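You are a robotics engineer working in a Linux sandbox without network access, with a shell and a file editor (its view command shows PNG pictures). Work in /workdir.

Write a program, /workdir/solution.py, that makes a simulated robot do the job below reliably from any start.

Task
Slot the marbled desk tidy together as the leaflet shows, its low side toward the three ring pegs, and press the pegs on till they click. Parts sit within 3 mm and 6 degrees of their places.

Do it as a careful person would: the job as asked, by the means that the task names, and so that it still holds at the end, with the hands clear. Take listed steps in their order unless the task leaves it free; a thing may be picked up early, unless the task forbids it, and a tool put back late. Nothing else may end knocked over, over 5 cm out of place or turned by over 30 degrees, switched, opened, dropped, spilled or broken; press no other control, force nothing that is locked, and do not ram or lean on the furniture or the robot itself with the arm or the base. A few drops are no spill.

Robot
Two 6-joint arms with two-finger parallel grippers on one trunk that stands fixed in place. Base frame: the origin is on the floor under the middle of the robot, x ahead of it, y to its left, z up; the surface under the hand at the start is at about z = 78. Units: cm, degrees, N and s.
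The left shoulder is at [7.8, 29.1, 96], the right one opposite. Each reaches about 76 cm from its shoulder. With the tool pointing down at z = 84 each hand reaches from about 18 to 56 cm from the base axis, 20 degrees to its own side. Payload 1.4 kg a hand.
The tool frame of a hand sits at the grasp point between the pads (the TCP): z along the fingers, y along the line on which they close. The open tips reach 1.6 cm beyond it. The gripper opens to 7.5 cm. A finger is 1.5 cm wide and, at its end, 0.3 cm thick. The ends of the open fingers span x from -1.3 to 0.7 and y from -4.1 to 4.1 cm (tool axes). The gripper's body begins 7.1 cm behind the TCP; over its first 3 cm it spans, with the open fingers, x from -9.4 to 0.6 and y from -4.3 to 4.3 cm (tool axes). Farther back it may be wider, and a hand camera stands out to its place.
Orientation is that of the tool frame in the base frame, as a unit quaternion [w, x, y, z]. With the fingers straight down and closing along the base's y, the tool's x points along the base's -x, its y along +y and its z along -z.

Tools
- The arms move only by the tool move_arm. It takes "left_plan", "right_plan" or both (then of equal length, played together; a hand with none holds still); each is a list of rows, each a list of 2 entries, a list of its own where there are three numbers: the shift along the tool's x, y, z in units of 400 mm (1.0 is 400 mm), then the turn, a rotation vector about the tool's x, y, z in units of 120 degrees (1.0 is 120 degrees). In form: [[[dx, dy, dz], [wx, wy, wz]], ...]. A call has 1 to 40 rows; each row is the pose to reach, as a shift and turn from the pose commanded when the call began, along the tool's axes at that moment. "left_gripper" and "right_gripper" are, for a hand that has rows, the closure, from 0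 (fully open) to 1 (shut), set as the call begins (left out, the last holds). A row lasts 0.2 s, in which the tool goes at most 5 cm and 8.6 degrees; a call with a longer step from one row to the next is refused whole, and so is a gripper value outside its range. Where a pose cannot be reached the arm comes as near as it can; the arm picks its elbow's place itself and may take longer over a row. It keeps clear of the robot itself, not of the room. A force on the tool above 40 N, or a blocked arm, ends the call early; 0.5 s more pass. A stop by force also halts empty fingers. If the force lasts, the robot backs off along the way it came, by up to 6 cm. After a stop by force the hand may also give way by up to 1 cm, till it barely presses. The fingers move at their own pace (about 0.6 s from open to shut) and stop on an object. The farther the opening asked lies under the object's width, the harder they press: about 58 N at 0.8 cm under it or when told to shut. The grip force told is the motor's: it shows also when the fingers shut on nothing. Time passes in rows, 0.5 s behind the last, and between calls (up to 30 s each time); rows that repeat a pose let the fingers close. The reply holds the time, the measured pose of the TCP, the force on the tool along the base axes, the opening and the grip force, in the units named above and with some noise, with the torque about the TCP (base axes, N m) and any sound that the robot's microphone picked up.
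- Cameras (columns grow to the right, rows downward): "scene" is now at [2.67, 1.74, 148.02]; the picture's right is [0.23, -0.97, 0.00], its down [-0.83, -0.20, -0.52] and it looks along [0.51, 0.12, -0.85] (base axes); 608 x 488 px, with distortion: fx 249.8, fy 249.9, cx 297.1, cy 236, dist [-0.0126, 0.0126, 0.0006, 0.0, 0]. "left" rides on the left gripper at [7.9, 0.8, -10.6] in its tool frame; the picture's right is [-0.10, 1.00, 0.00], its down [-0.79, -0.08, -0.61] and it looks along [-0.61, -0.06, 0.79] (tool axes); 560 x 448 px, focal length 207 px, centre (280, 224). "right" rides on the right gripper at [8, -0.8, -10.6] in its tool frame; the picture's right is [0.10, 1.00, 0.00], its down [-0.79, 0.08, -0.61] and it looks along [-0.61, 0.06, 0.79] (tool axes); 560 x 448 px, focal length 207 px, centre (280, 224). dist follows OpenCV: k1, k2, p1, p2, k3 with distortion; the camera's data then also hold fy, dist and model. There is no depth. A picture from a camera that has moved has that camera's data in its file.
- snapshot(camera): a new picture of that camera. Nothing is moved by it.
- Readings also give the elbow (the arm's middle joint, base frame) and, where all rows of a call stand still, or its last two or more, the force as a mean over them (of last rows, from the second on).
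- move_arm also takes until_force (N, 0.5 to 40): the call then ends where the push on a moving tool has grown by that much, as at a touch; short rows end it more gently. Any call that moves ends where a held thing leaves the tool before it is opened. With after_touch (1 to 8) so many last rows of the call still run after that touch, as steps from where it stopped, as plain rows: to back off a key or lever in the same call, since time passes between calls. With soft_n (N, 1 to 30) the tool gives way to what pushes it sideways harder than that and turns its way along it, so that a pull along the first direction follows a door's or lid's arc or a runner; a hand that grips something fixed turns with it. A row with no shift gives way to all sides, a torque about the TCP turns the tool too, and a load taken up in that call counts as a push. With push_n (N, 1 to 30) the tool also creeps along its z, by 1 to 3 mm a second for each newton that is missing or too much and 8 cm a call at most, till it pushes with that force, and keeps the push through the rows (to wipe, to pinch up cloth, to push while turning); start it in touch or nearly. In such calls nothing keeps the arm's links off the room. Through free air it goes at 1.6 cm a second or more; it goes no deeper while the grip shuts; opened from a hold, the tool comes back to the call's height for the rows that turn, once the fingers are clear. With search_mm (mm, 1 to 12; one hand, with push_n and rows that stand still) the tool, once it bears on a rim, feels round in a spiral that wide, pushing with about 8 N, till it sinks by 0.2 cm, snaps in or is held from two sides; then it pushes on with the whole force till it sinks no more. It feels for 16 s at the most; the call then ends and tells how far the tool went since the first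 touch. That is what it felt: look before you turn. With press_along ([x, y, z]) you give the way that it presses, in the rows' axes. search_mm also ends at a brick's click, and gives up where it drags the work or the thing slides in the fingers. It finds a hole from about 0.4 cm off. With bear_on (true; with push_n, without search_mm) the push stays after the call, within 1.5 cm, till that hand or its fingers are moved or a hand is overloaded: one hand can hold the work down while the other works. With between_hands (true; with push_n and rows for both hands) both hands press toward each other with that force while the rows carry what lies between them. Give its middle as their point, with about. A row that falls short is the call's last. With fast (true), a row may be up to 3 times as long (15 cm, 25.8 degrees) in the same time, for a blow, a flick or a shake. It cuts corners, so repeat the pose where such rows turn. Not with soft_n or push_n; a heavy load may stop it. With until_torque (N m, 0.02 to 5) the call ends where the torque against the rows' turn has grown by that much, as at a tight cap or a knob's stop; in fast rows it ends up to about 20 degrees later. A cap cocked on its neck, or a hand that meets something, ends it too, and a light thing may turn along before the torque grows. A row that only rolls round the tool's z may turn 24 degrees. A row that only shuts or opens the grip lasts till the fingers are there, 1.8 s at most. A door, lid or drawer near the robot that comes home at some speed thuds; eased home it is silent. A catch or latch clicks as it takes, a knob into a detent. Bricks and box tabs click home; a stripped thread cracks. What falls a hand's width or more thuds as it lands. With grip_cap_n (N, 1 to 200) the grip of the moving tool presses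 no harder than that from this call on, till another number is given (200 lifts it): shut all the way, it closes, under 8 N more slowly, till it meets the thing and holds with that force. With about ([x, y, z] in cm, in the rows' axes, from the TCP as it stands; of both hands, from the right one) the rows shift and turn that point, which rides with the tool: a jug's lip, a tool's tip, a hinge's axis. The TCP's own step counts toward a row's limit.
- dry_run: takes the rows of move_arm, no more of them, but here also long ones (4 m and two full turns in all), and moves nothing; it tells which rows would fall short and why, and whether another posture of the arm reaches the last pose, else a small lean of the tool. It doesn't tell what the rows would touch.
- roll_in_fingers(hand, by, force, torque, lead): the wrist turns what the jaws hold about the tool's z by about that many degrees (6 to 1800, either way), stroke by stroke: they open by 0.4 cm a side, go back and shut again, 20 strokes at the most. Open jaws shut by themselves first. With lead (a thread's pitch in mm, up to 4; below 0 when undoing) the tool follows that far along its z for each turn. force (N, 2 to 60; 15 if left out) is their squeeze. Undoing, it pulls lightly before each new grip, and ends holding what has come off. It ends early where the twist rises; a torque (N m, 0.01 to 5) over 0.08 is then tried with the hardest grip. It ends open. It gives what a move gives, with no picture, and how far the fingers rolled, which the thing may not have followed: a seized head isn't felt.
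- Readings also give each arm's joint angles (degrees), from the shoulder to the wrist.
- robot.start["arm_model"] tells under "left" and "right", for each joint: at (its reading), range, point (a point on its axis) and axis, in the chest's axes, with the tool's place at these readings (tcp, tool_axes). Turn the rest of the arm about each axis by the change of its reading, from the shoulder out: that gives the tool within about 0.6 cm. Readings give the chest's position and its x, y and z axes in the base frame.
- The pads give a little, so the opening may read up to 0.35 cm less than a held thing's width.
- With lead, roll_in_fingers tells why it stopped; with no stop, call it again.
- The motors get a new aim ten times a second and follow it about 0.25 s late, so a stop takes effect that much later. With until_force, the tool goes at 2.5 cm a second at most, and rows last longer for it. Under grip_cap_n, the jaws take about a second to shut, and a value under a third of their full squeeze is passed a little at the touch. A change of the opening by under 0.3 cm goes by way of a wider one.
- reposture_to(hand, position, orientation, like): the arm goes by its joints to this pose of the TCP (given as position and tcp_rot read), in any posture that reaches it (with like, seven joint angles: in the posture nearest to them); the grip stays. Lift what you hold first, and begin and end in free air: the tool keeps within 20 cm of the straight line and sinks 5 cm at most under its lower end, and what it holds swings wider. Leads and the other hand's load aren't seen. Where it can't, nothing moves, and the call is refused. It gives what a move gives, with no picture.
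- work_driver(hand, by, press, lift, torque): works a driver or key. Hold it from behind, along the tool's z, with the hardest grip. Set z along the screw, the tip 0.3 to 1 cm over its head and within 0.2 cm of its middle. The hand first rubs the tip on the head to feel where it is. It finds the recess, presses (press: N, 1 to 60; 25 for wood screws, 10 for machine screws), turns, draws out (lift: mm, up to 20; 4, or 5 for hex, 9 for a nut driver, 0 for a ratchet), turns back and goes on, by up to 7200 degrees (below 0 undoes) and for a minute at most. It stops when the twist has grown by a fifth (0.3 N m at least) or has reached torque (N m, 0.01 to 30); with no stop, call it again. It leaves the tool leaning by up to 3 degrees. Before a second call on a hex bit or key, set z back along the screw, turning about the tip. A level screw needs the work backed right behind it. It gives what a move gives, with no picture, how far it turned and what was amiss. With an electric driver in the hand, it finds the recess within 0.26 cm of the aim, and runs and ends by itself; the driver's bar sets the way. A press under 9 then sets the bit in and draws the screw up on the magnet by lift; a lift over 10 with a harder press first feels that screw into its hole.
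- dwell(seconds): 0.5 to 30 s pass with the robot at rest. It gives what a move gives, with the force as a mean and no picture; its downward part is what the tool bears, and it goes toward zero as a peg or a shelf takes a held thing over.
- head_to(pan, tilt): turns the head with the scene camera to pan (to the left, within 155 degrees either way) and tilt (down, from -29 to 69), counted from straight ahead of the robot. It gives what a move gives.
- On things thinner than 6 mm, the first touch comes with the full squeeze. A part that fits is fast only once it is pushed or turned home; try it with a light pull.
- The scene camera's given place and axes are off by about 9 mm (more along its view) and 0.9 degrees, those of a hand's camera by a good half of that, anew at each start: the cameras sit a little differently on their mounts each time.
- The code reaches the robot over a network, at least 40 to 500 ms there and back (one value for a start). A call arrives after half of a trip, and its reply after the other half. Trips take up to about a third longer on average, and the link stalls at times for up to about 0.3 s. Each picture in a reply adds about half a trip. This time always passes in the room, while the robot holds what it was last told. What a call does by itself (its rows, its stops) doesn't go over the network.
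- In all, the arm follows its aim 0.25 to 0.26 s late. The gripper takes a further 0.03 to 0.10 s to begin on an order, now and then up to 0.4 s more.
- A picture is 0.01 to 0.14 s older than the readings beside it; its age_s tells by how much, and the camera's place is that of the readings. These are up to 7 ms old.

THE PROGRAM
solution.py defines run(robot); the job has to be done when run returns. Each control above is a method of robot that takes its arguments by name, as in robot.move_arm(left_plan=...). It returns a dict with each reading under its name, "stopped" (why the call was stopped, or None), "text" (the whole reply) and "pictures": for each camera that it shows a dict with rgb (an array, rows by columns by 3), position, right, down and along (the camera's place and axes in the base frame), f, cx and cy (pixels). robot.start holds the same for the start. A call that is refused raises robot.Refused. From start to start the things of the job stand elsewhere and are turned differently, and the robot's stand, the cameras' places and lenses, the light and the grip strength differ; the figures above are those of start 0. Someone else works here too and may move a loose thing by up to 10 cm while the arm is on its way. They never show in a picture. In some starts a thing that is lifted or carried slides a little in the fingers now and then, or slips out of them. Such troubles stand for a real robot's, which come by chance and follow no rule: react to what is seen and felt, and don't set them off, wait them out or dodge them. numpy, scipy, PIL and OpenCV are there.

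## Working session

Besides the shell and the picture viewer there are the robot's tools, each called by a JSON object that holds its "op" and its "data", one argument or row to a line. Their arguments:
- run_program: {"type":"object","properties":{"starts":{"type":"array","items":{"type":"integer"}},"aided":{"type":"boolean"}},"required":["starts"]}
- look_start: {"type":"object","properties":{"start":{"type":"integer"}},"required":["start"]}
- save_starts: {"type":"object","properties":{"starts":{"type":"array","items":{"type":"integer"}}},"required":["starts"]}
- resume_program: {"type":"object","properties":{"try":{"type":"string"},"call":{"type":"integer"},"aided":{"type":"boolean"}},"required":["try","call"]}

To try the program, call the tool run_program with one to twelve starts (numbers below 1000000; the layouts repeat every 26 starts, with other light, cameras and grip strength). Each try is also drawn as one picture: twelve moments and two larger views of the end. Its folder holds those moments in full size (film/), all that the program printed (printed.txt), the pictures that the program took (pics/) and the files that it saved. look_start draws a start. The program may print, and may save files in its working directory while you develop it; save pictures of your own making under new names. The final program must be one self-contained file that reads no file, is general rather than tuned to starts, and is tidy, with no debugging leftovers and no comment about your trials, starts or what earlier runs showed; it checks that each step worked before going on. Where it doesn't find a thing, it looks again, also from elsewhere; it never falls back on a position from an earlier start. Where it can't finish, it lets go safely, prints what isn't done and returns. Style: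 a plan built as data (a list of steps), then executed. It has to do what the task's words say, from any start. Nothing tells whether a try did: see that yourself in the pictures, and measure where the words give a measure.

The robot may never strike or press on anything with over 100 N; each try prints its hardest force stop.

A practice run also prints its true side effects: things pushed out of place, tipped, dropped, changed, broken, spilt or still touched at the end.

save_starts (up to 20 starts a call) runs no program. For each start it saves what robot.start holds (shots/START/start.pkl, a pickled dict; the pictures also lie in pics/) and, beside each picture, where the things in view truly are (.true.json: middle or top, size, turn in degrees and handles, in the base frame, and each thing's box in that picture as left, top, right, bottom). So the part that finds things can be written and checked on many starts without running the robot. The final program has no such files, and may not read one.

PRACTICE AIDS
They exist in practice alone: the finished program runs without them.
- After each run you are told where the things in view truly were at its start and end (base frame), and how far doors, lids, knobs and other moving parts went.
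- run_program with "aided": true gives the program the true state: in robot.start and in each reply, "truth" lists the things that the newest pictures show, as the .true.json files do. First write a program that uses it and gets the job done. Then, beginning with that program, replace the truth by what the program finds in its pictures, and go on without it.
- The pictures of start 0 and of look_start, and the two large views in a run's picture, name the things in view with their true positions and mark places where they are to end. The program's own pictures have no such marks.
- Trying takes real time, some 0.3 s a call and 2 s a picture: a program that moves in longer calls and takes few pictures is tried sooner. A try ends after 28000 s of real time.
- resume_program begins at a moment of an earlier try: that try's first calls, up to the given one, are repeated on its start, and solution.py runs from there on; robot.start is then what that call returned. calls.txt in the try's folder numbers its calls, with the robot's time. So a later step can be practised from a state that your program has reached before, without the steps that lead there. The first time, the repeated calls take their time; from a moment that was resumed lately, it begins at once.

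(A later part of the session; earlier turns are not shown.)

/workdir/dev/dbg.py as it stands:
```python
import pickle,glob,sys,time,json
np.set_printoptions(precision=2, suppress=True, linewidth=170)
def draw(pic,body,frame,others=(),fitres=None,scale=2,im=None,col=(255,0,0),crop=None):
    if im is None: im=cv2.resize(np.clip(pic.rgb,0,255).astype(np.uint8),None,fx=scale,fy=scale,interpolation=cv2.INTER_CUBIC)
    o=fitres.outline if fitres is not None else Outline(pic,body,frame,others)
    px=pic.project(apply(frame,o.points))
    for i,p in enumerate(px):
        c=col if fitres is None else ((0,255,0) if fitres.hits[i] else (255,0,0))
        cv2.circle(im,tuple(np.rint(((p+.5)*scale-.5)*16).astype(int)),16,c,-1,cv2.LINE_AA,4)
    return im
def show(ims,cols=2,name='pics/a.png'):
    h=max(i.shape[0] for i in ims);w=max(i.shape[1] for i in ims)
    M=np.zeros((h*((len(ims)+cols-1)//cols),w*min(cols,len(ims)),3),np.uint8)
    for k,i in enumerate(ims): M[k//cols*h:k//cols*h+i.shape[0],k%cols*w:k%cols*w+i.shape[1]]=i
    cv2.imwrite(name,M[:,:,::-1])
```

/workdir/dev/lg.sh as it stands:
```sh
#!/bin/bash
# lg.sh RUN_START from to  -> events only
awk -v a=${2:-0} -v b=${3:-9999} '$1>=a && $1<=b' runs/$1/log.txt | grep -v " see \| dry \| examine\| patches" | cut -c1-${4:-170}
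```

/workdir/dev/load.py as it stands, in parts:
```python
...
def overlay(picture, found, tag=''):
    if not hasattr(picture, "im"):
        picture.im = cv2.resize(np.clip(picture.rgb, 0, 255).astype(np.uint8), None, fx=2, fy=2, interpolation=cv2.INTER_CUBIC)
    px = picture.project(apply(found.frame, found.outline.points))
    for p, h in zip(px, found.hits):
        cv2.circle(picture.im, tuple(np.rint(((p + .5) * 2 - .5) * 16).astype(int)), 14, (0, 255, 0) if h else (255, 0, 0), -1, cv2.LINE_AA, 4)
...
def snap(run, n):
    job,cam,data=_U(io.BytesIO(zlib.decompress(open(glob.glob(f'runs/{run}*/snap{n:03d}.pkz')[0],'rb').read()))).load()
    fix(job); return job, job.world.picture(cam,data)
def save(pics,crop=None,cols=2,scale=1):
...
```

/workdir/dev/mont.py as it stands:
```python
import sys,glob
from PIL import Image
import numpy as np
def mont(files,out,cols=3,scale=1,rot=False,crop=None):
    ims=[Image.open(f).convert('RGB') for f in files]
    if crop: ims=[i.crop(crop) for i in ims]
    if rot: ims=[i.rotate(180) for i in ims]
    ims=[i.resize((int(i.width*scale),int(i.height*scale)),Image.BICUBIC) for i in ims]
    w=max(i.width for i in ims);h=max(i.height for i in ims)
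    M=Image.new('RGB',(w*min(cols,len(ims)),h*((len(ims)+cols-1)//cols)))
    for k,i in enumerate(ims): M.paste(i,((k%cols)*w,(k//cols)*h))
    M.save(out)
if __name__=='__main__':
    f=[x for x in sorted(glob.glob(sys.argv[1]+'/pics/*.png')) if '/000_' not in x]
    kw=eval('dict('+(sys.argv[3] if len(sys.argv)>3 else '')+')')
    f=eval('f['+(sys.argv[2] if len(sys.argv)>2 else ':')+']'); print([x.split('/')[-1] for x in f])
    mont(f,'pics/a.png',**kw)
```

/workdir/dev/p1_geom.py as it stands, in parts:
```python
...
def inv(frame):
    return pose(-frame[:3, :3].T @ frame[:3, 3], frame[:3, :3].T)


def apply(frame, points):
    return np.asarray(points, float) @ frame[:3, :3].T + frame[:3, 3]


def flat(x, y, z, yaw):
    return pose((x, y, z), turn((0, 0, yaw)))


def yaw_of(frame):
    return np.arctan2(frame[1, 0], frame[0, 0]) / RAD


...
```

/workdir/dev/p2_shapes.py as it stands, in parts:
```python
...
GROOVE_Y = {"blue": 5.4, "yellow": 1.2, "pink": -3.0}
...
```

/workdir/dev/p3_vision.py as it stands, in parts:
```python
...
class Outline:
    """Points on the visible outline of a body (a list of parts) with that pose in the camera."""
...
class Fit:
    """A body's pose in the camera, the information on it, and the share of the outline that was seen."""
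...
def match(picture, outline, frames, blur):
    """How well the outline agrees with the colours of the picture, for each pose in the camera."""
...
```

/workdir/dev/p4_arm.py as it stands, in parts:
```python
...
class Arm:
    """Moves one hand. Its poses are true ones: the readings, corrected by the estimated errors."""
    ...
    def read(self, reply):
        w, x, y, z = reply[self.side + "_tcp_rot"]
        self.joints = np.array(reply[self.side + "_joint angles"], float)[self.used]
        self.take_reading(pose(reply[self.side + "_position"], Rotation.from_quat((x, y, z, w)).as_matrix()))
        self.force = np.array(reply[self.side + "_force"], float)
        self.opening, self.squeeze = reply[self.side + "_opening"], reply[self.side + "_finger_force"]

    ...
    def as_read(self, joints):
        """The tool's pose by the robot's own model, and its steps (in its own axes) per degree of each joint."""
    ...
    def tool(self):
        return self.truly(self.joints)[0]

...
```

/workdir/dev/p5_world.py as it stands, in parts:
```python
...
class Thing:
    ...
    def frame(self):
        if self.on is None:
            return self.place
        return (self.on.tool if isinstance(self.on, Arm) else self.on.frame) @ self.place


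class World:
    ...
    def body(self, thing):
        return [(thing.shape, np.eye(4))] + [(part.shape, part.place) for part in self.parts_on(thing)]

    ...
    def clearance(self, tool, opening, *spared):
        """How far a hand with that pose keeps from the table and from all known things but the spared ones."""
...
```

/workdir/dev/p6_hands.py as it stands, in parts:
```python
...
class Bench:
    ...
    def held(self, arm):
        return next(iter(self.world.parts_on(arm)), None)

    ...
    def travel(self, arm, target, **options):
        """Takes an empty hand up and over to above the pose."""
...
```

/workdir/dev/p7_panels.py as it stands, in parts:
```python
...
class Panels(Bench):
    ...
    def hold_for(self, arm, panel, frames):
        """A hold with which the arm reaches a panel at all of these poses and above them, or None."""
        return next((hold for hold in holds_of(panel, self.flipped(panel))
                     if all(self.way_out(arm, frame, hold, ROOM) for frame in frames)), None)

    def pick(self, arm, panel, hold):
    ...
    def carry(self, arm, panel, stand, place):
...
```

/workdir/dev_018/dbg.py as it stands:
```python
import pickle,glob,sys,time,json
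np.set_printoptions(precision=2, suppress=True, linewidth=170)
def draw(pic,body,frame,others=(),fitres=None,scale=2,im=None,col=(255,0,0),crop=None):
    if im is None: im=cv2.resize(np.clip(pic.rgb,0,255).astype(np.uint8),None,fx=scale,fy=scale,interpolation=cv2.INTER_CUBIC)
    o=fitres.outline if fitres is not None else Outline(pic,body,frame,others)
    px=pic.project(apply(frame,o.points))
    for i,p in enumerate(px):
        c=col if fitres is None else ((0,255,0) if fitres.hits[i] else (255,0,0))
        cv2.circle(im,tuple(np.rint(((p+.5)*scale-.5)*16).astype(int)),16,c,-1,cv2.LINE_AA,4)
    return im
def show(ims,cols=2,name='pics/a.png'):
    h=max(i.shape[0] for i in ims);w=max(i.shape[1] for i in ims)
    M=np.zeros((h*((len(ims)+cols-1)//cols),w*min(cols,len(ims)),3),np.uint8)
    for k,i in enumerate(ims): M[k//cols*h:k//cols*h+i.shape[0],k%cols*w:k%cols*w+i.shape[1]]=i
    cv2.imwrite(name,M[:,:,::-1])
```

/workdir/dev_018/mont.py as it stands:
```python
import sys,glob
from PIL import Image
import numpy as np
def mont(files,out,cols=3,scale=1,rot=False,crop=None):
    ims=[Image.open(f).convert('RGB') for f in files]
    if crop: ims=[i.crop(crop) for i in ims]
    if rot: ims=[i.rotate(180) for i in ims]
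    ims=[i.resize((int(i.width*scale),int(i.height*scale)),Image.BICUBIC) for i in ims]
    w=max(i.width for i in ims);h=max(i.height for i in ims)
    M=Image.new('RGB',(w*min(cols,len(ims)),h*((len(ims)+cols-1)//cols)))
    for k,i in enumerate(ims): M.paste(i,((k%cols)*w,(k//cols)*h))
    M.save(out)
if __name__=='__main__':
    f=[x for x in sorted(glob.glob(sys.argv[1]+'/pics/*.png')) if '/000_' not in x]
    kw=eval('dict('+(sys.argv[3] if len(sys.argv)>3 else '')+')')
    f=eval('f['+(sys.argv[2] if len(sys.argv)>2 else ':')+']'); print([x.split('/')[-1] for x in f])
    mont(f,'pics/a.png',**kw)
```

View /workdir/pics/a.png

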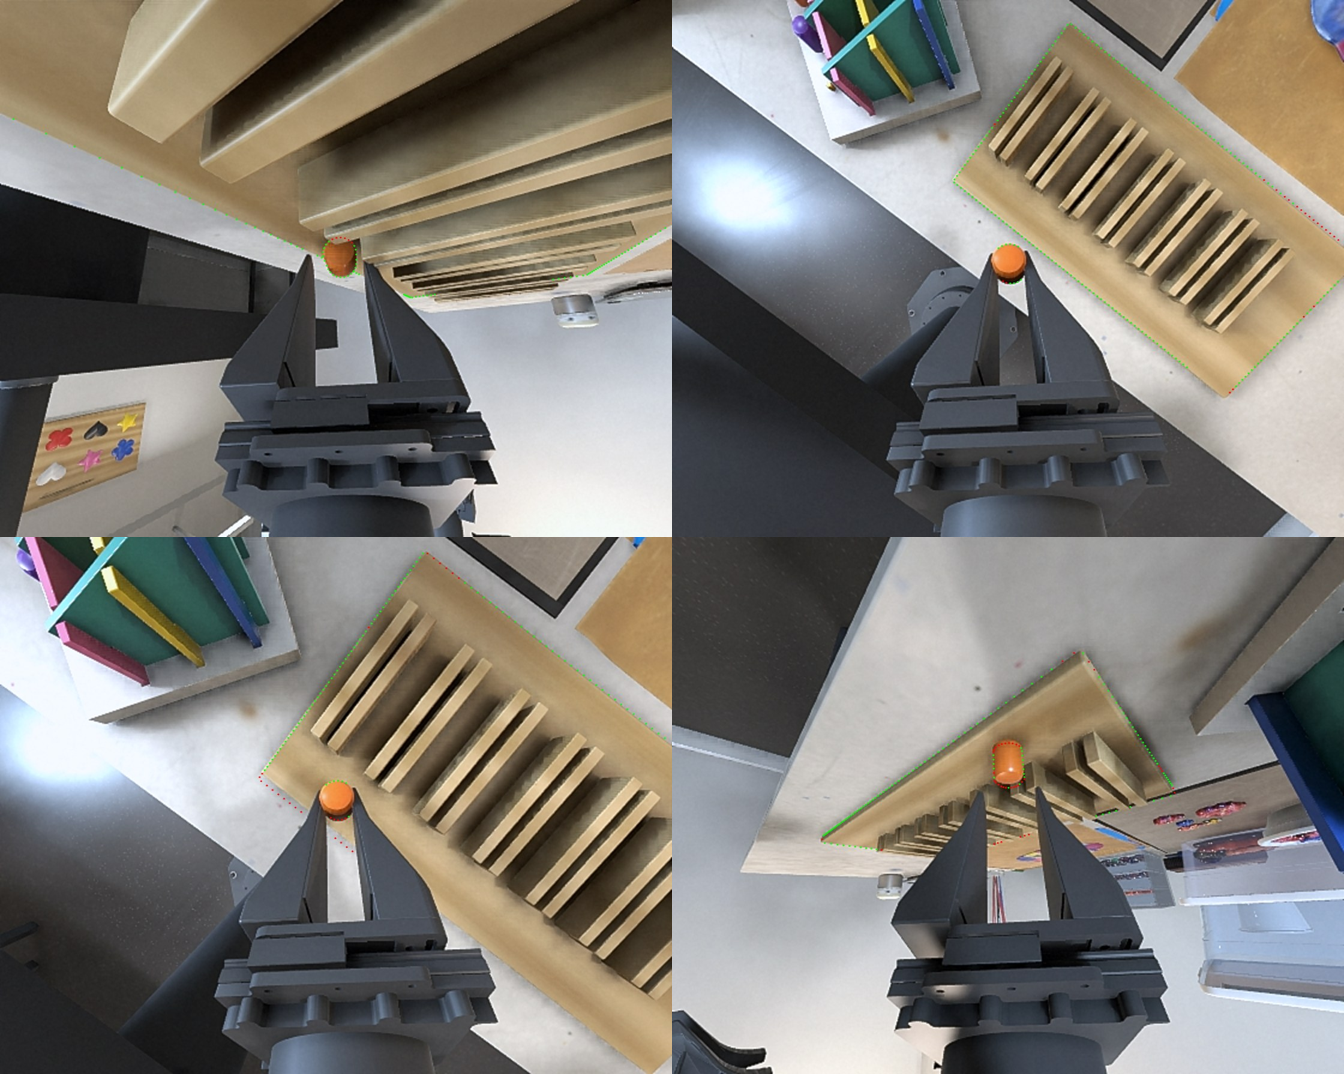

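```bash
cd /workdir; cat > dev/ov.py <<'E'
import sys,os; sys.path.insert(0,'dev')
from mont import mont
import glob
run=glob.glob('runs/'+sys.argv[1]+'*')[0]
kw=eval('dict('+(sys.argv[3] if len(sys.argv)>3 else '')+')')
fs=[]
for n in sys.argv[2].split(','):
    n=int(n)
    while not os.path.exists(f'{run}/ov{n:03d}.jpg') and n>0: n-=1
    fs.append(f'{run}/ov{n:03d}.jpg'); print(n,end=' ')
mont(fs,'pics/a.png',**kw)
E
python3 dev/ov.py 027_start77 214,228,234,273,277,329,337,374,384 'cols=3,scale=0.47'
```

```text
214 228 234 273 277 329 337 374 384 
```

View /workdir/pics/a.png

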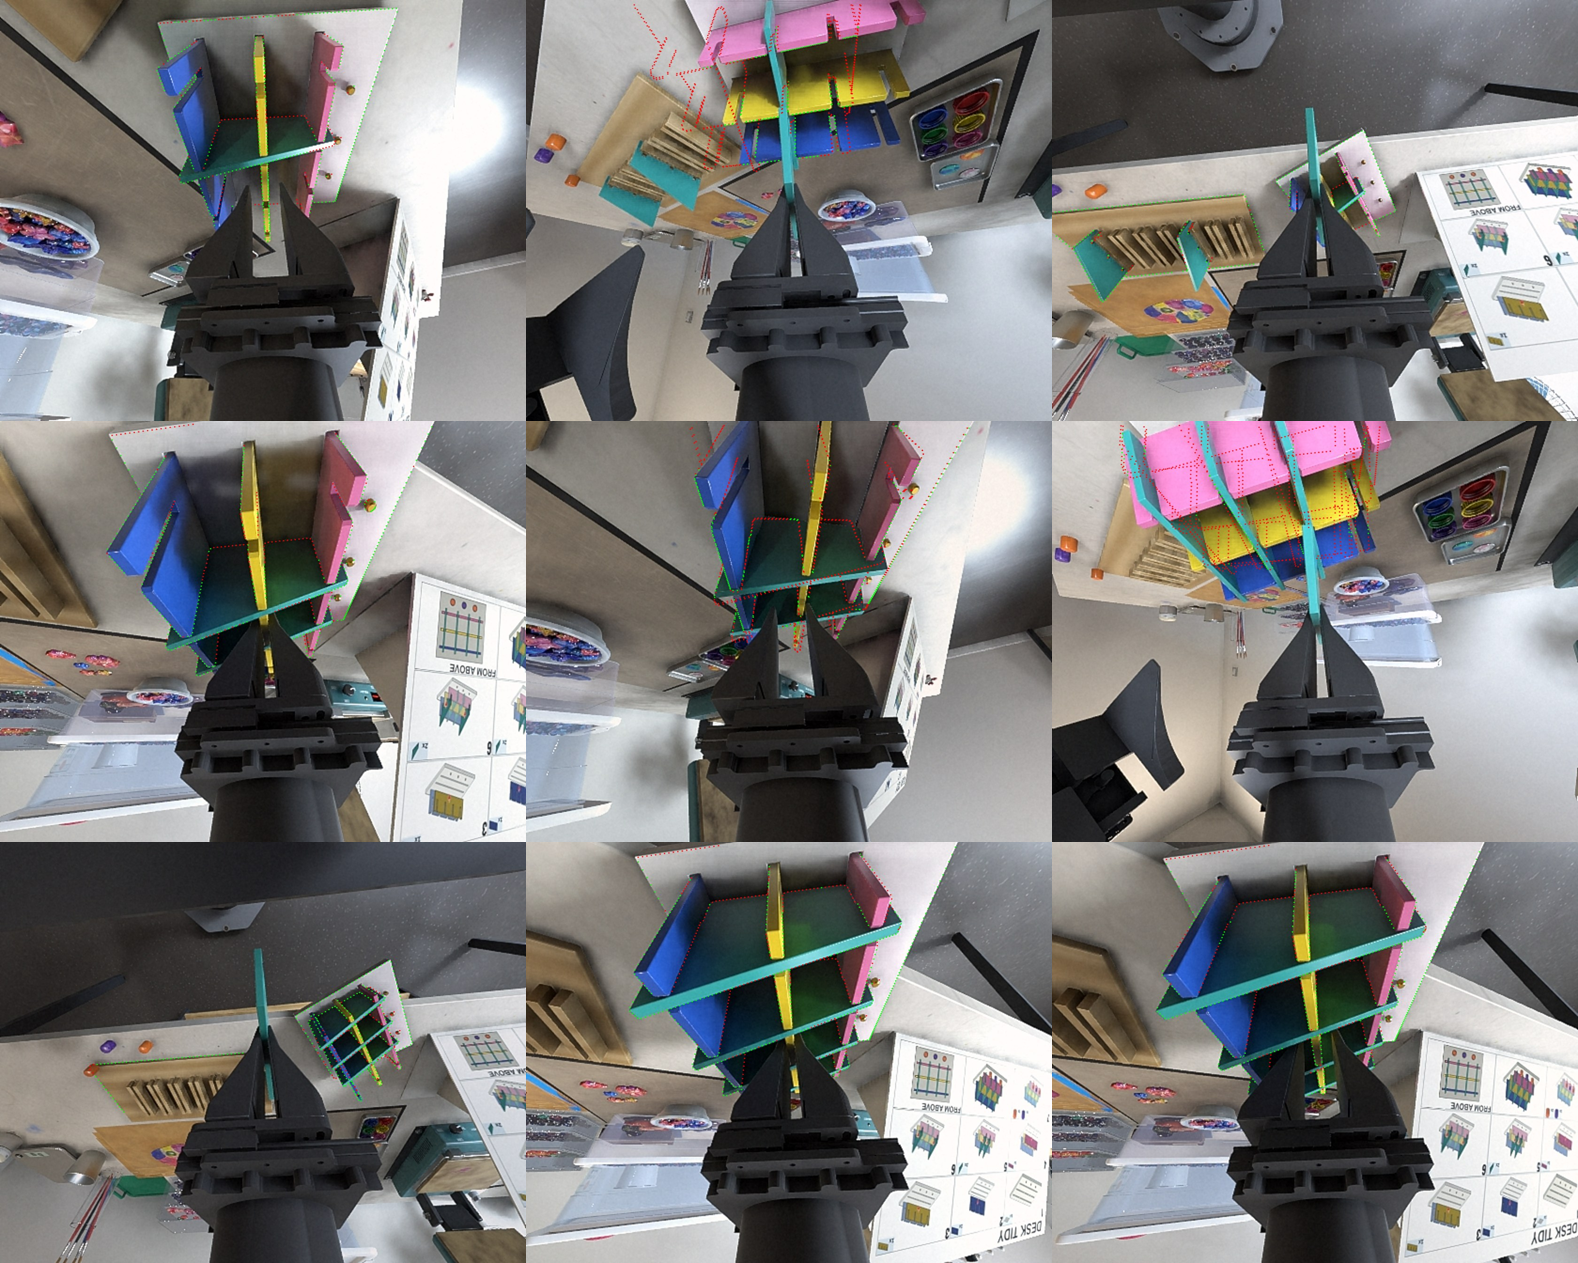

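```bash
cd /workdir; cat > dev/t23.py <<'E'
exec(open('dev/load.py').read())
import re,os
def note(*a): pass
def near(run,n,d):
    while not os.path.exists(f'{run}/snap{n:03d}.pkz'): n+=d
    return n
for run in sorted(glob.glob('runs/027_*'))+['runs/026_start29']:
    L=open(run+'/log.txt').read().split('\n'); stepname=''
    for i,l in enumerate(L):
        if '=====' in l: stepname=l[15:]
        m=re.match(r'\s*(\d+)\s+\d+ TROUBLE the (base|rack) is not where',l)
        if m:
            n=near(run,int(m[1]),-1); job,p=snap(run[5:],n); t=getattr(job,m[2]); old=t.frame if t.known else np.eye(4)
            last=[x for x in L[:i] if f' {m[2]} 0.' in x and float(x.split(m[2])[1].split()[0])>0.45][-1].split()[0]
            k=n+1
            while k<n+40:
                k=near(run,k,1); j2,_=snap(run[5:],k); t2=getattr(j2,m[2])
                if t2.known: break
                k+=1
            new=t2.frame
            print(run[5:],stepname,'last seen',last,'lost',n,m[2],old[:2,3],round(yaw_of(old)),'->',new[:2,3],round(yaw_of(new)),'hand',job.left.tool[:3,3],'holds',getattr(job.held(job.left),'name',None))
E
python3 dev/t23.py
```

```text
027_start56 7 fit_cross [6, -6.6, -25] last seen 249 lost 265 base [41.02 27.75] -123 -> [37.96 34.63] -125 hand [43.36 32.76 94.76] holds teal panelTraceback (most recent call last):
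  File "/workdir/dev/t23.py", line 14, in <module>
    last=[x for x in L[:i] if f' {m[2]} 0.' in x and float(x.split(m[2])[1].split()[0])>0.45][-1].split()[0]
         ~~~~~~~~~~~~~~~~~~~~~~~~~~~~~~~~~~~~~~~~~~~~~~~~~~~~~~~~~~~~~~~~~~~~~~~~~~~~~~~~~~~~^^^^
IndexError: list index out of range
```

```bash
cd /workdir; sed -i "s/last=\[x for x in L\[:i\] if f' {m\[2\]} 0.' in x and float(x.split(m\[2\])\[1\].split()\[0\])>0.45\]\[-1\].split()\[0\]/last=(['0']+[x for x in L[:i] if f' {m[2]} 0.' in x and float(x.split(m[2])[1].split()[0])>0.45])[-1].split()[0]/" dev/t23.py; python3 dev/t23.py
```

```text
027_start56 7 fit_cross [6, -6.6, -25] last seen 249 lost 265 base [41.02 27.75] -123 -> [37.96 34.63] -125 hand [43.36 32.76 94.76] holds teal panel
027_start65 1 fit_long ['blue', -135] last seen 0 lost 7 base [42.38 31.58] 74 -> [37.62 28.65] 75 hand [43.27 31.28 83.62] holds None
027_start65 4 fit_cross [4, 2.2, -135] last seen 215 lost 219 base [42.02 21.68] 120 -> [40.99 22.36] 120 hand [41.15 20.99 84.99] holds None
027_start65 4 fit_cross [4, 2.2, -135] last seen 235 lost 237 base [41.05 22.39] 120 -> [41.04 22.32] 120 hand [39.95 21.67 85.13] holds None
027_start68 1 fit_long ['blue', -135] last seen 5 lost 7 base [45.58 34.26] 13 -> [49.36 30.29] 12 hand [45.85 33.36 83.65] holds None
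027_start70 10 fit_peg [2, -25] last seen 435 lost 441 base [41.48 32.53] -115 -> [35.91 34.  ] -124 hand [30.5  32.52 91.13] holds orange peg
027_start73 7 fit_cross [6, -6.6, -25] last seen 276 lost 278 rack [43.88 -3.83] 0 -> [43.88 -3.55] 1 hand [ 40.3  -14.72  87.26] holds None
027_start74 1 fit_long ['blue', -135] last seen 0 lost 7 base [38.49 38.61] -175 -> [32.37 41.7 ] -174 hand [38.43 39.6  83.61] holds None
027_start77 5 fit_cross [0, -2.2, -25] last seen 214 lost 228 base [48.6  28.07] -121 -> [41.56 31.5 ] -155 hand [48.83 29.34 94.96] holds teal panel
027_start77 6 fit_cross [2, 6.6, -25] last seen 273 lost 277 base [45.72 29.61] -122 -> [45.75 29.7 ] -124 hand [48.7  28.26 88.28] holds None
027_start77 7 fit_cross [6, -6.6, -25] last seen 315 lost 329 base [45.62 29.66] -124 -> [35.78 30.71] -151 hand [48.01 34.28 95.05] holds teal panel
026_start29 5 fit_cross [0, -2.2, -25] last seen 193 lost 207 base [40.82 24.99] -126 -> [37.28 27.55] -143 hand [41.03 26.47 94.52] holds teal panel
```

```bash
cd /workdir; cat > dev/t24.py <<'E'
exec(open('dev/load.py').read())
def note(*a): pass
def watchdog(job):
    w=job.world
    def send(arm,path,opening=None,**k):
        print('--',arm.side,len(path),'rows')
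        for j in path:
            arm.joints=j; arm.reading=arm.as_read(j)[0]
            tool=arm.tool; part=job.held(arm)
            spare=[t for t in w.things if t.on is not job.base and t is not job.base]
            c=w.clearance(tool,opening or arm.opening,*spare)
            s=''
            if part:
                pts=apply(part.frame,[(-5.4,0,0),(5.4,0,0)]); s=f'panel {pts[0]} {pts[1]}'
            print('   ',tool[:3,3],'clear %.1f'%c,s)
    Arm.send=send
if __name__=='__main__':
    job,p=snap('027_start77',214); watchdog(job)
    print(job.base.frame[:3,3])
    panel=job.world.panels[0]; seat=flat(-2.2, GROOVE_Y["yellow"], 0.05, 90)
    hold=job.hold_for(job.left,panel,[panel.frame,job.base.frame@seat])
    job.travel(job.left,panel.frame@hold)
    job,p=snap('027_start77',223)
    job.look=lambda *a:None; job.close_on=lambda *a:None; job.gauge=lambda *a:True
    panel=job.world.panels[0]
    job.pick(job.left,panel,hold); job.carry(job.left,panel,job.base,seat)
E
python3 dev/t24.py
```

```text
[48.45 28.11 79.5 ]
-- left 2 rows
    [49.51 26.9  90.09] clear 1.8 
    [49.35 26.61 92.  ] clear 2.8 
-- left 15 rows
    [49.32 26.41 92.  ] clear 2.8 
    [49.23 25.83 92.  ] clear 2.8 
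    [49.05 24.9  92.  ] clear 2.8 
    [48.79 23.67 92.01] clear 2.8 
    [48.41 22.2  92.01] clear 2.8 
    [47.93 20.59 92.  ] clear 2.8 
    [47.33 18.91 92.  ] clear 2.7 
    [46.66 17.24 91.99] clear 2.7 
    [45.93 15.66 91.99] clear 2.9 
    [45.2  14.23 91.99] clear 3.8 
    [44.51 13.01 91.99] clear 4.9 
    [43.91 12.03 91.99] clear 5.9 
    [43.45 11.31 92.  ] clear 6.7 
    [43.15 10.87 92.  ] clear 7.1 
    [43.05 10.73 92.  ] clear 7.2 
-- left 3 rows
    [46.61 10.93 84.85] clear 4.4 
    [46.61 10.92 85.78] clear 4.9 
    [46.61 10.91 86.72] clear 5.1 
-- left 4 rows
    [46.61 10.91 88.62] clear 5.5 
    [46.61 10.91 90.53] clear 6.1 
    [46.61 10.91 92.44] clear 6.4 
    [46.61 10.91 94.35] clear 6.7 
-- left 10 rows
    [46.81 12.88 94.35] clear 5.4 
    [47.01 14.85 94.35] clear 5.2 
    [47.21 16.82 94.35] clear 5.2 
    [47.41 18.79 94.35] clear 5.2 
    [47.6  20.76 94.35] clear 5.2 
    [47.8  22.74 94.35] clear 5.2 
    [48.   24.71 94.35] clear 5.2 
    [48.2  26.68 94.35] clear 5.2 
    [48.4  28.65 94.35] clear 5.2 
    [48.59 30.62 94.35] clear 5.4 
-- right 31 rows
    [ 30.01 -37.96  98.9 ] clear 19.3 
    [ 30.36 -37.79  98.89] clear 19.3 
    [ 30.92 -37.5   98.87] clear 19.3 
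    [ 31.71 -37.07  98.85] clear 19.2 
    [ 32.69 -36.48  98.82] clear 19.2 
    [ 33.85 -35.71  98.78] clear 19.1 
    [ 35.17 -34.74  98.74] clear 19.1 
    [ 36.61 -33.54  98.7 ] clear 19.0 
    [ 38.13 -32.09  98.66] clear 18.9 
    [ 39.7  -30.37  98.62] clear 18.9 
    [ 41.26 -28.37  98.59] clear 18.8 
    [ 42.76 -26.1   98.56] clear 18.8 
    [ 44.15 -23.56  98.54] clear 18.7 
    [ 45.39 -20.77  98.52] clear 18.7 
    [ 46.43 -17.78  98.52] clear 18.7 
    [ 47.23 -14.63  98.53] clear 18.7 
    [ 47.77 -11.36  98.54] clear 18.8 
    [48.04 -8.04 98.57] clear 18.8 
    [48.05 -4.72 98.6 ] clear 16.9 
    [47.8  -1.48 98.64] clear 14.7 
    [47.33  1.63 98.69] clear 12.7 
    [46.68  4.57 98.74] clear 10.7 
    [45.89  7.27 98.8 ] clear 9.7 
    [45.02  9.72 98.85] clear 9.7 
    [44.12 11.87 98.91] clear 9.8 
    [43.25 13.71 98.96] clear 9.9 
    [42.47 15.22 99.  ] clear 9.9 
    [41.8  16.4  99.04] clear 10.0 
    [41.3  17.25 99.06] clear 10.1 
    [40.99 17.75 99.08] clear 10.1 
    [40.89 17.92 99.08] clear 10.1 
```

```bash
cd /workdir; sed -n '214,229p' runs/027_start77/calls.txt; cat > /tmp/v.py <<'E'
exec(open('dev/load.py').read())
def note(*a): pass
import os
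pics=[]
for run,ns in (('027_start77',(217,223,228)),('027_start77',(318,324,329)),('027_start56',(252,260,265))):
  for n in ns:
    while not os.path.exists(f'runs/{run}/snap{n:03d}.pkz'): n+=1
    job,p=snap(run,n); w=job.world
    g=inv(p.camera)@job.base.frame; o=Outline(p,w.body(job.base),g)
    overlay(p,Fit(g,None,o,np.zeros(len(o.points),bool))); pics.append(p); print(n,p.name)
save(pics,cols=3,scale=0.47)
E
python3 /tmp/v.py
```

```text
214 330.4 s snapshot
215 332.4 s move_arm
216 336.0 s move_arm
217 336.1 s snapshot
218 337.6 s move_arm
219 337.7 s snapshot
220 339.3 s move_arm
221 339.4 s snapshot
222 340.9 s move_arm
223 341.0 s snapshot
224 342.6 s move_arm
225 344.1 s move_arm
226 346.7 s move_arm
227 353.6 s move_arm
228 353.7 s snapshot
229 356.5 s move_arm
217 left
223 left
228 left
318 left
324 left
329 left
252 left
260 left
265 left
```

View /workdir/pics/a.png

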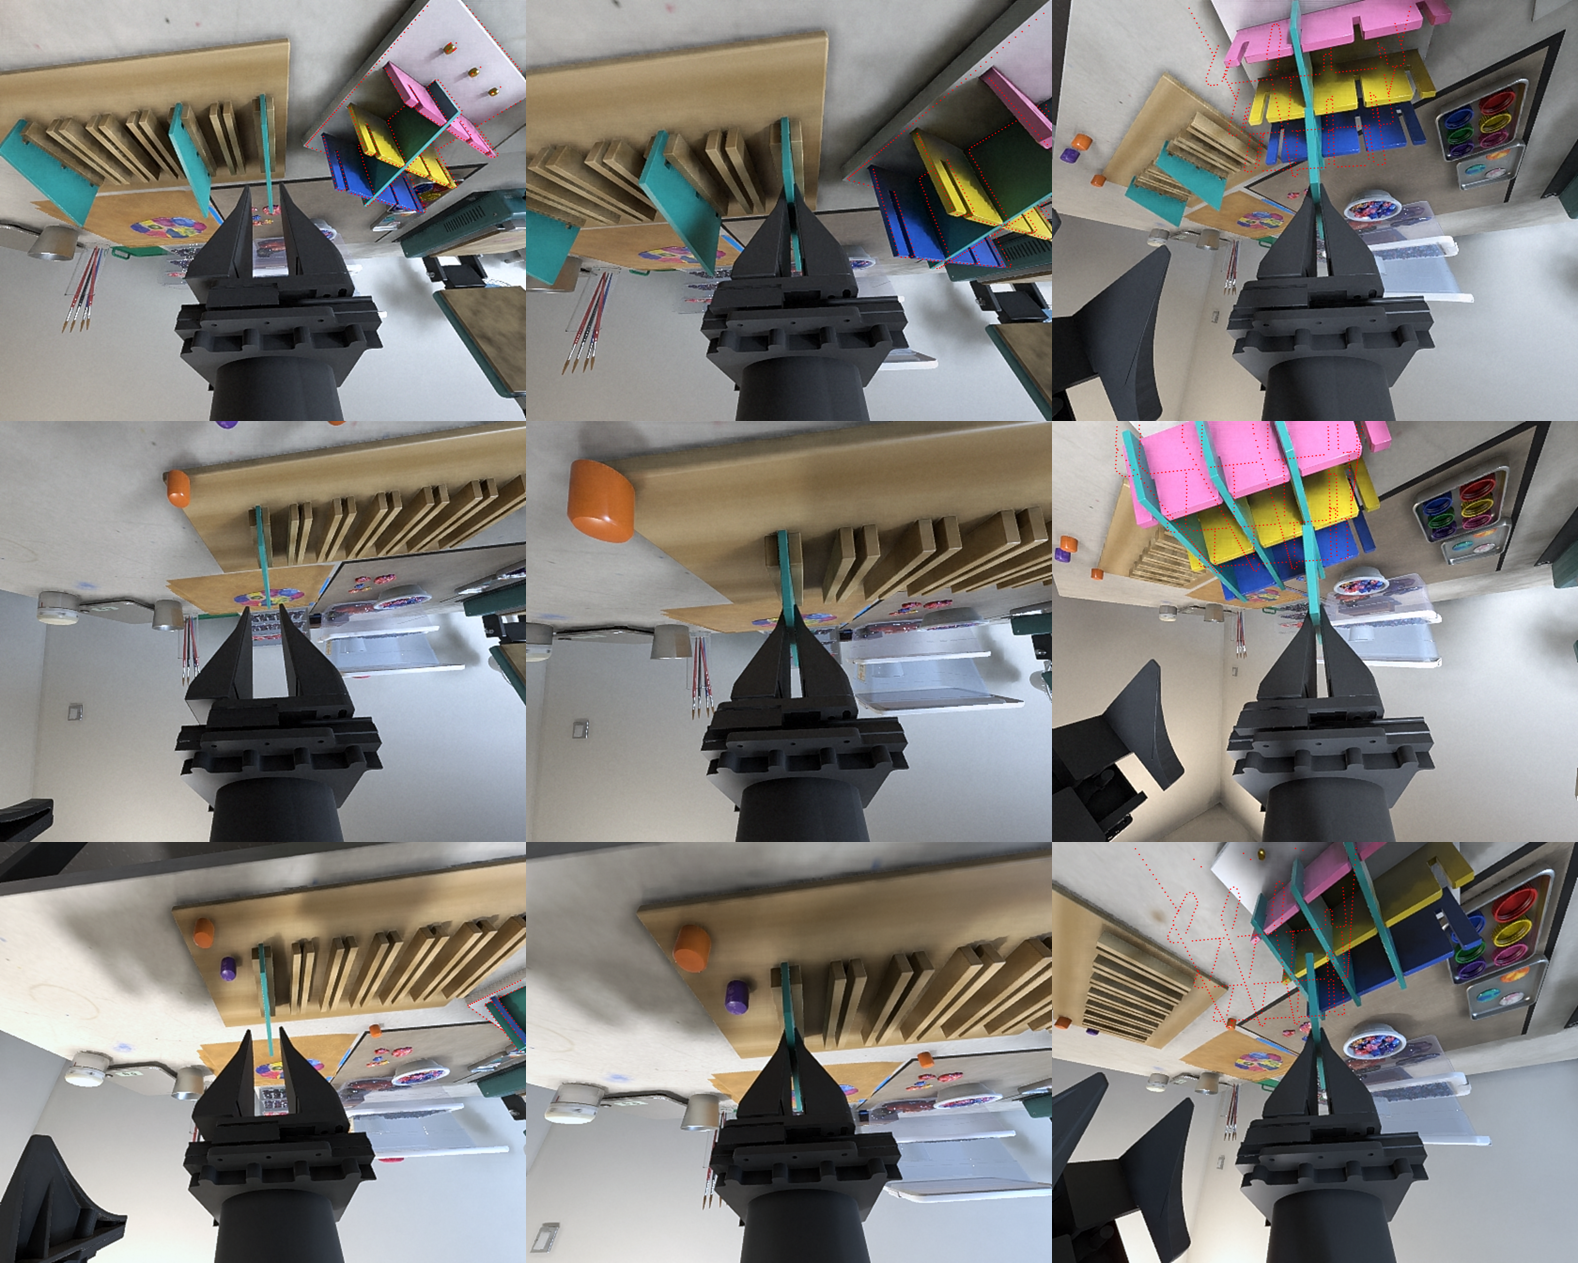

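```bash
cd /workdir; grep "teal panel" runs/027_start77/log.txt | awk '($1>228&&$1<246)||($1>329&&$1<348)' | cut -c1-120; echo; grep "teal panel" runs/027_start56/log.txt | awk '($1>265&&$1<284)'| cut -c1-120; echo; sed -n '/^43[0-9] /p;/^44[0-9] /p' runs/027_start70/log.txt | cut -c1-200; ls runs/027_start77/film | head -20; head -30 runs/027_start77/printed.txt | cut -c1-200
```

```text
238  384 see right teal panel 0.90 62 [-1.4   0.   -0.89 -0.   16.93 -0.07]
238  384 see left teal panel 0.85 50 [ 0.   -0.01 -0.01 -0.02 -0.09 -0.16]
242  388 see right teal panel 0.81 58 [-0.01  0.03 -0.05  0.01  0.46  0.02]
242  388 see left teal panel 0.85 50 [-0.01  0.01 -0.01 -0.   -0.    0.08]
341  564 see right teal panel 0.81 62 [  1.41   0.16   0.07   0.03 -14.94  -0.03]
341  564 see left teal panel 0.94 48 [-0.02 -0.02 -0.03 -0.24 -0.11 -0.09]
345  568 see right teal panel 0.88 68 [-0.03  0.11 -0.06  0.   -0.14  0.  ]
345  568 see left teal panel 0.82 42 [-0.02 -0.01 -0.02  0.04 -0.06 -0.01]

275  485 see right teal panel 0.87 60 [-1.31  0.15 -0.89  0.05 13.76  0.02]
275  485 see left teal panel 0.93 51 [0.01 0.02 0.06 0.02 0.17 0.04]
279  489 see right teal panel 0.86 60 [ 0.03  0.05 -0.08  0.01 -0.05  0.02]
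279  489 see left teal panel 0.89 49 [ 0.01 -0.01  0.04  0.01  0.08 -0.03]

430  657 see left base 0.85 328 [ 0.14  0.04 -0.04  0.03 -0.12 -0.23]
430  657 see left orange peg 0.53 8 [-0.04 -0.    0.03  0.01  0.34  0.  ]
432  658 see left base 0.74 274 [ 0.07  0.08  0.07 -0.02  0.01 -0.15]
432  658 see left orange peg 0.73 11 [ 0.02  0.   -0.02  0.    0.55  0.  ]
433  659 hover [ 0.08 -0.01  0.95 -0.14 -0.27  0.04]
435  662 see left base 0.69 243 [-0.03 -0.03 -0.05 -0.1   0.03 -0.  ]
435  662 see left orange peg 0.73 11 [-0.   -0.   -0.02  0.01 -0.36  0.  ]
435  662 touch [ 0.25 -0.03  0.01 -0.25 -1.05 -0.12] [-1.6 -0.3  5.2]
436  664    REPLY stopped in row 7 (left hand): the force on the tool passed its limit at 48 N (the readings are from after the stop); the commanded pose is now the measured one ['heard: snap', 'stopp
436  664 TROUBLE the left arm was stopped (stopped in row 7 (left hand): the force on the tool passed its limit at 48 N (the readings are from after the stop); the commanded pose is now the measured o
439  669    REPLY None ['heard: pop']
441  670 see left base 0.06 29 [ 0.16  0.11  0.15  0.13 -0.03 -0.09]
441  670 see left base 0.13 60 [ 0.32 -0.5   0.15  0.08  0.02 -9.36]
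441  670 TROUBLE the base is not where it was
443  672 see left rack 0.78 76 [ 0.06 -0.16 -0.25  0.22  0.01 -0.01]
443  672 choose left base [('0.79', 488), ('0.42', 253), ('0.40', 257), ('0.28', 73), ('0.28', 80), ('0.79', 486)] [35.65 34.05 79.5 ] -125.00000000000003
445  679 see left base 0.78 355 [-0.05 -0.04  0.01 -0.09  0.08  0.16]
445  679 see left orange peg 0.87 13 [ 0.03  0.    0.01 -0.01 -0.21 -0.  ]
447  681 see left base 0.63 245 [ 0.05  0.05 -0.    0.11  0.07 -0.08]
447  681 see left orange peg 0.67 10 [-0.01 -0.    0.03  0.    0.05  0.  ]
448  683    REPLY None ["left hand out of reach, approached as far as the arm can: row 1 (row 1: the arm would meet the robot's body; short by 1.0 cm and 0.0 degrees)"]
448  683 TROUBLE the left arm fell short
00_0s.png
01_22s.png
02_58s.png
03_85s.png
04_109s.png
05_160s.png
06_203s.png
07_296s.png
08_377s.png
09_476s.png
10_666s.png
11_692s.png
  the yellow panel cannot be lifted clear
  the teal panel cannot be lifted clear
  the base is not where it was
  the base is not where it was
  the base is not where it was
  the left arm was stopped (stopped in row 10 (left hand): the force on the tool passed its limit at 42 N (the readings are from after the stop); the commanded pose is now the measured one)
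  the left arm was stopped (stopped in row 13 (left hand): the arm was blocked (hand on something outside); the commanded pose is now the measured one)
  the left arm was stopped (stopped in row 9 (left hand): the force on the tool passed its limit at 42 N (the readings are from after the stop); the commanded pose is now the measured one)
  the left arm was stopped (stopped in row 9 (left hand): the force on the tool passed its limit at 42 N (the readings are from after the stop); the commanded pose is now the measured one)
  the left arm was stopped (stopped in row 12 (left hand): the force on the tool passed its limit at 40 N (the readings are from after the stop); the commanded pose is now the measured one)
  the left arm was stopped (stopped in row 10 (left hand): the force on the tool passed its limit at 42 N (the readings are from after the stop); the commanded pose is now the measured one)
NOT DONE press on the first orange peg
```

```bash
cd /workdir; echo 72; dev/lg.sh 027_start72 236 262 200 | head -14; echo 65; dev/lg.sh 027_start65 140 300 150 | grep -v "CORNER\|DOWN"; dev/lg.sh 027_start65 380 800 250 | grep -v " down \|hover\|touch\|pressed\|snap\|choose"; echo 73;  dev/lg.sh 027_start73 270 300 200; echo 69; grep -B3 "fell short" runs/027_start69/log.txt | cut -c1-250
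```

```text
72
241  418 down 7.2 [ 0.06  0.2   7.25  0.17 -0.27  0.1 ] [-0.2  0.   1.7]
243  420 down 5.7 [-0.07  0.11  5.71 -0.03  0.14  0.01] [ 0.6 -0.1  0.9]
245  423 down 4.2 [ 0.02 -0.03  4.12 -0.14  0.14 -0.11] [1.2 0.6 0.5]
247  426 down 2.8 [ 0.05 -0.02  2.77 -0.02  0.1   0.04] [-1.3  0.6  0.8]
249  428 down 1.6 [-0.03 -0.02  1.63  0.15 -0.03  0.1 ] [-0.2  0.   0.3]
251  431 down -0.15 [-0.01 -0.01  0.14 -0.09 -0.01  0.05] [-4.1  1.5  6.6]
257  438 INSPECT teal panel [ 0.01 -0.    0.01  0.05  0.08 -0.11]
257  438 ===== 7 fit_cross [6, -6.6, -25]
257  438 TROUBLE the left arm cannot get above its work
257  438 TROUBLE the left arm cannot get above its work
257  438 TROUBLE the left arm cannot get above its work
257  438 TROUBLE the left arm cannot get above its work
257  438 TROUBLE the left arm cannot get above its work
257  438 TROUBLE the left arm cannot get above its work
65
146  266 HOVER [-0.44  0.01  0.89  0.05  3.74 -0.24]
156  281 INSPECT pink panel [ 0.1  -0.    0.28 -0.54  0.02  0.2 ]
156  281 ===== 4 fit_cross [4, 2.2, -135]
172  313 gripped 0.39 56.3 [-3.   4.2 -0.5]
185  337 SURPRISE [ 0.03 -0.08 -0.04 -3.   -0.34  0.14]
185  337 down 7.2 [-0.24 -0.07  7.33  0.39 -3.06 -0.18] [0.3 0.  1.6]
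185  337 TROUBLE the teal panel sticks on its way down
188  343 RECONSIDER left yellow panel [92.3  93.52  0.06] [ 0.   0.   0.  -8.3 -0.  -0. ]
189  343 SURPRISE [ 0.32 -0.77 -0.53 -0.69  0.02  0.3 ]
203  371 HOVER [ 0.13 -0.16  2.44 -0.27 -3.95  0.16]
205  374 RAILS [-0.05 -0.02  1.16  0.36 -0.17 -0.06] [ 6.2 -5.2 -0.6]
206  377 down [-0.1   0.01  0.2  -0.05  0.18  0.04] [-0.2  0.7  0.4]
212  383 INSPECT teal panel [-0.04 -0.02  0.05 -0.03 -0.04  0.06]
215  393 RECONSIDER left yellow panel [44.58 62.65  0.  ] [0.  0.  0.  8.3 0.  0. ]
215  393 SURPRISE [ 0.03 -0.72 -0.47  0.68 -0.05 -0.11]
219  400 TROUBLE the base is not where it was
222  407 choose left base [('0.35', 128), ('0.37', 132), ('0.35', 99), ('0.23', 79), ('0.20', 60), ('0.30', 89)] [42.5  20.99 79.5 ] 119.9999999999999
224  416 choose left base [('0.68', 148), ('0.35', 91), ('0.37', 64), ('0.27', 44), ('0.29', 74), ('0.25', 48)] [41.  22.5 79.5] 119.99999999999999
229  428 RECONSIDER left yellow panel [68.71 68.96  0.14] [ 0.   0.   0.  -8.3 -0.  -0. ]
237  448 TROUBLE the base is not where it was
240  455 choose left base [('0.45', 158), ('0.30', 96), ('0.27', 90), ('0.23', 64), ('0.23', 60), ('0.19', 52)] [41.   22.49 79.5 ] 119.99999999999999
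242  464 choose left base [('0.74', 165), ('0.36', 95), ('0.42', 73), ('0.28', 45), ('0.33', 73), ('0.40', 51)] [41.   22.49 79.5 ] 119.99999999999999
264  511 INSPECT yellow panel [-0.03  0.02  0.02  0.26 -0.1  -0.01]
281  545 INSPECT pink panel [ 0.02  0.   -0.05 -0.28 -0.11 -0.2 ]
294  571 gripped 0.39 55.8 [-1.3  1.2  0.1]
382  714 INSPECT teal panel [ 0.01  0.01  0.01 -0.07 -0.09 -0.15]
382  714 ===== 6 fit_cross [2, 6.6, -25]
394  737 gripped 0.42 56.3 [-0.9  0.2  0.2]
424  778 INSPECT teal panel [-0.01 -0.    0.03 -0.12  0.14 -0.08]
424  778 ===== 7 fit_cross [6, -6.6, -25]
433  798 gripped 0.42 55.8 [-1.7  0.   0.1]
443  816 HOVER [-0.01 -0.07  2.67 -0.38  4.13 -0.11]
445  819 RAILS [0.06 0.03 1.06 0.59 0.01 0.09] [ 2.8  2.6 -0.6]
452  827 INSPECT teal panel [-0.03  0.11 -0.02  2.44  0.29  0.75]
462  849 gripped 0.42 56.1 [ 0.6 -1.7 -0.2]
491  892 INSPECT teal panel [ 0.08 -0.01 -0.06  0.07 -0.78 -0.  ]
491  892 ===== 8 fit_peg [0, -25]
506  922 relay right True [ 36.46 -24.77  80.88 -12.3  144.56   3.88] [33.7   0.42 78.89  0.    0.   47.66]
513  934    REPLY stopped in row 3 (right hand): the force on the tool passed its limit at 40 N (the readings are from after the stop); the commanded pose is now the measured one ['stopped in row 3 (right hand): the force on the tool passed its limit
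513  934 TROUBLE the right arm was stopped (stopped in row 3 (right hand): the force on the tool passed its limit at 40 N (the readings are from after the stop); the commanded pose is now the measured one)
519  940 relay right True [ 36.63 -24.95  81.01 -47.81 153.42   8.43] [33.66  0.41 78.87  0.    0.   47.69]
521  946 TROUBLE the orange peg is not where it was
538  973 gripped 1.62 56.0 [-1.2 -0.1  1.1]
555  999 ===== 9 fit_peg [1, -25]
569 1027 hole True 0.1376439
583 1032 relay right False [ 54.52 -21.84  79.93 -13.41 159.49   2.37] [ 34.14  -6.28  79.8  -46.72  80.93  46.72]
592 1051 gripped 1.57 55.9 [ 0.1 -0.1 -0.3]
613 1087 hole True 0.52621824
618 1092 relay left False [ 35.03  -4.71  80.71 134.97  78.41 -43.85] [  34.2     0.63   79.23  -22.16  -12.5  -119.55]
631 1113 gripped 1.57 55.4 [ 2.2 -2.5  2.6]
659 1161 gripped 1.68 55.8 [0.5 0.1 1.4]
675 1183 ===== 10 fit_peg [2, -25]
698 1226 relay right True [ 38.36 -24.48  81.   -48.21 153.3    8.5 ] [34.28  0.68 78.87  0.    0.   47.31]
706 1237 SURPRISE [-0.39  0.07 -0.11 -0.04  0.04  0.07]
707 1240 gripped 1.62 55.6 [-5.5 -2.1 28.6]
711 1246 SURPRISE [ 0.64 -0.03  0.15 -0.08 -0.37 -0.19]
735 1287 SURPRISE [ 0.28  0.2   0.02 -0.01  0.02 -1.09]
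736 1289 gripped 1.62 56.1 [-2.9  1.3 11.8]
759 1320 ===== 11 finish []
761 1327 real time 2666.1017093658447 cpu 206.274817138
73
273  449 INSPECT teal panel [ 0.04  0.    0.01 -0.23  0.02 -0.03]
273  449 ===== 7 fit_cross [6, -6.6, -25]
278  464 SURPRISE [ 1.58 -1.48  0.11 -0.02 -0.05  1.2 ]
278  464 TROUBLE the rack is not where it was
278  464 TROUBLE the left arm cannot reach far enough
278  464 TROUBLE the left arm cannot reach far enough
279  464 choose scene rack [('0.53', 40), ('0.31', 31), ('0.32', 33), ('0.40', 27), ('0.36', 26), ('0.32', 24)] [44.25 -3.5  78.9 ] 0.0
283  474 choose scene rack [('0.87', 109), ('0.89', 110), ('0.60', 58), ('0.89', 111), ('0.43', 54), ('0.40', 52)] [44.25 -1.25 78.9 ] 0.0
291  489 gripped 0.41 55.5 [-1.5  2.  -0.4]
69
264  414 see left base 0.76 306 [ 0.02 -0.01 -0.02  0.05 -0.04  0.18]
264  414 down -0.15 [-0.02  0.05  0.07  0.09 -0.02 -0.23] [ 0.9 -0.6  3.5]
268  422    REPLY None ['left hand out of reach, approached as far as the arm can: row 4 (row 4: the arm would meet the other arm; short by 1.2 cm and 0.0 degrees)']
268  422 TROUBLE the left arm fell short
```

```bash
cd /workdir; awk '$1>=503 && $1<=522' runs/027_start65/log.txt | cut -c1-170;  awk '$1>=698 && $1<=711' runs/027_start65/log.txt | cut -c1-170; python3 dev/ov.py 027_start65 508,510,512,521,704,706 'cols=3,scale=0.47'
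```

```text
504  922 dry every row is in reach
505  922 dry every row is in reach
506  922 dry every row is in reach
506  922 relay right True [ 36.46 -24.77  80.88 -12.3  144.56   3.88] [33.7   0.42 78.89  0.    0.   47.66]
508  927 see right rack 0.71 114 [-0.04 -0.02 -0.03 -0.11  0.13  0.07]
508  927 see right orange peg 1.00 23 [-0.01 -0.04  0.03 -0.01  0.    1.12]
510  930 see right rack 0.91 119 [ 0.07 -0.1   0.03  0.01 -0.01 -0.21]
510  930 see right orange peg 1.00 38 [-0.01 -0.05  0.02 -0.   -0.01  1.44]
512  931 see right rack 0.94 91 [ 0.01 -0.01 -0.03 -0.01  0.04 -0.03]
512  931 see right orange peg 1.00 38 [ 0.02 -0.01 -0.02  0.03 -0.01 -0.91]
513  934    REPLY stopped in row 3 (right hand): the force on the tool passed its limit at 40 N (the readings are from after the stop); the commanded pose is now the meas
513  934 TROUBLE the right arm was stopped (stopped in row 3 (right hand): the force on the tool passed its limit at 40 N (the readings are from after the stop); the comm
517  940 dry every row is in reach
518  940 dry every row is in reach
519  940 dry every row is in reach
519  940 relay right True [ 36.63 -24.95  81.01 -47.81 153.42   8.43] [33.66  0.41 78.87  0.    0.   47.69]
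521  946 see right rack 0.27 32 [ 0.45  0.43 -0.17  0.15 -0.19 -0.1 ]
521  946 see right orange peg 0.03 1 [ 0.02 -0.01  0.01 -0.   -0.02  0.2 ]
521  946 TROUBLE the orange peg is not where it was
698 1226 dry every row is in reach
698 1226 relay right True [ 38.36 -24.48  81.   -48.21 153.3    8.5 ] [34.28  0.68 78.87  0.    0.   47.31]
700 1231 see right rack 0.85 106 [ 0.05  0.09 -0.06  0.02  0.04  0.01]
700 1231 see right orange peg 0.93 28 [-0.01 -0.01  0.01  0.    0.01  0.42]
702 1233 see right rack 0.81 121 [ 0.08  0.08 -0.07 -0.05  0.06 -0.12]
702 1233 see right orange peg 0.81 26 [-0.01 -0.02  0.02 -0.01  0.03 -2.24]
704 1235 see right rack 0.85 126 [ 0.11 -0.07 -0.01 -0.04  0.04 -0.21]
704 1235 see right orange peg 0.92 33 [-0.02 -0.03  0.01 -0.01  0.01 -0.45]
706 1237 SURPRISE [-0.39  0.07 -0.11 -0.04  0.04  0.07]
706 1237 see right rack 0.65 95 [-0.46  0.06 -0.02 -0.09  0.06  0.1 ]
706 1237 see right orange peg 0.06 2 [-0.09  0.1   0.    0.01  0.02 -1.43]
707 1240 gripped 1.62 55.6 [-5.5 -2.1 28.6]
711 1246 SURPRISE [ 0.64 -0.03  0.15 -0.08 -0.37 -0.19]
711 1246 see right rack 0.93 93 [ 0.72 -0.03  0.11  0.03 -0.2   0.02]
711 1246 see right orange peg 0.24 5 [-0.01 -0.01 -0.01  0.01 -0.01  0.  ]
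711 1246 see right orange peg 0.67 16 [-0.02 -0.01 -0.34  0.02 -1.01  0.  ]
508 510 512 521 704 706 
```

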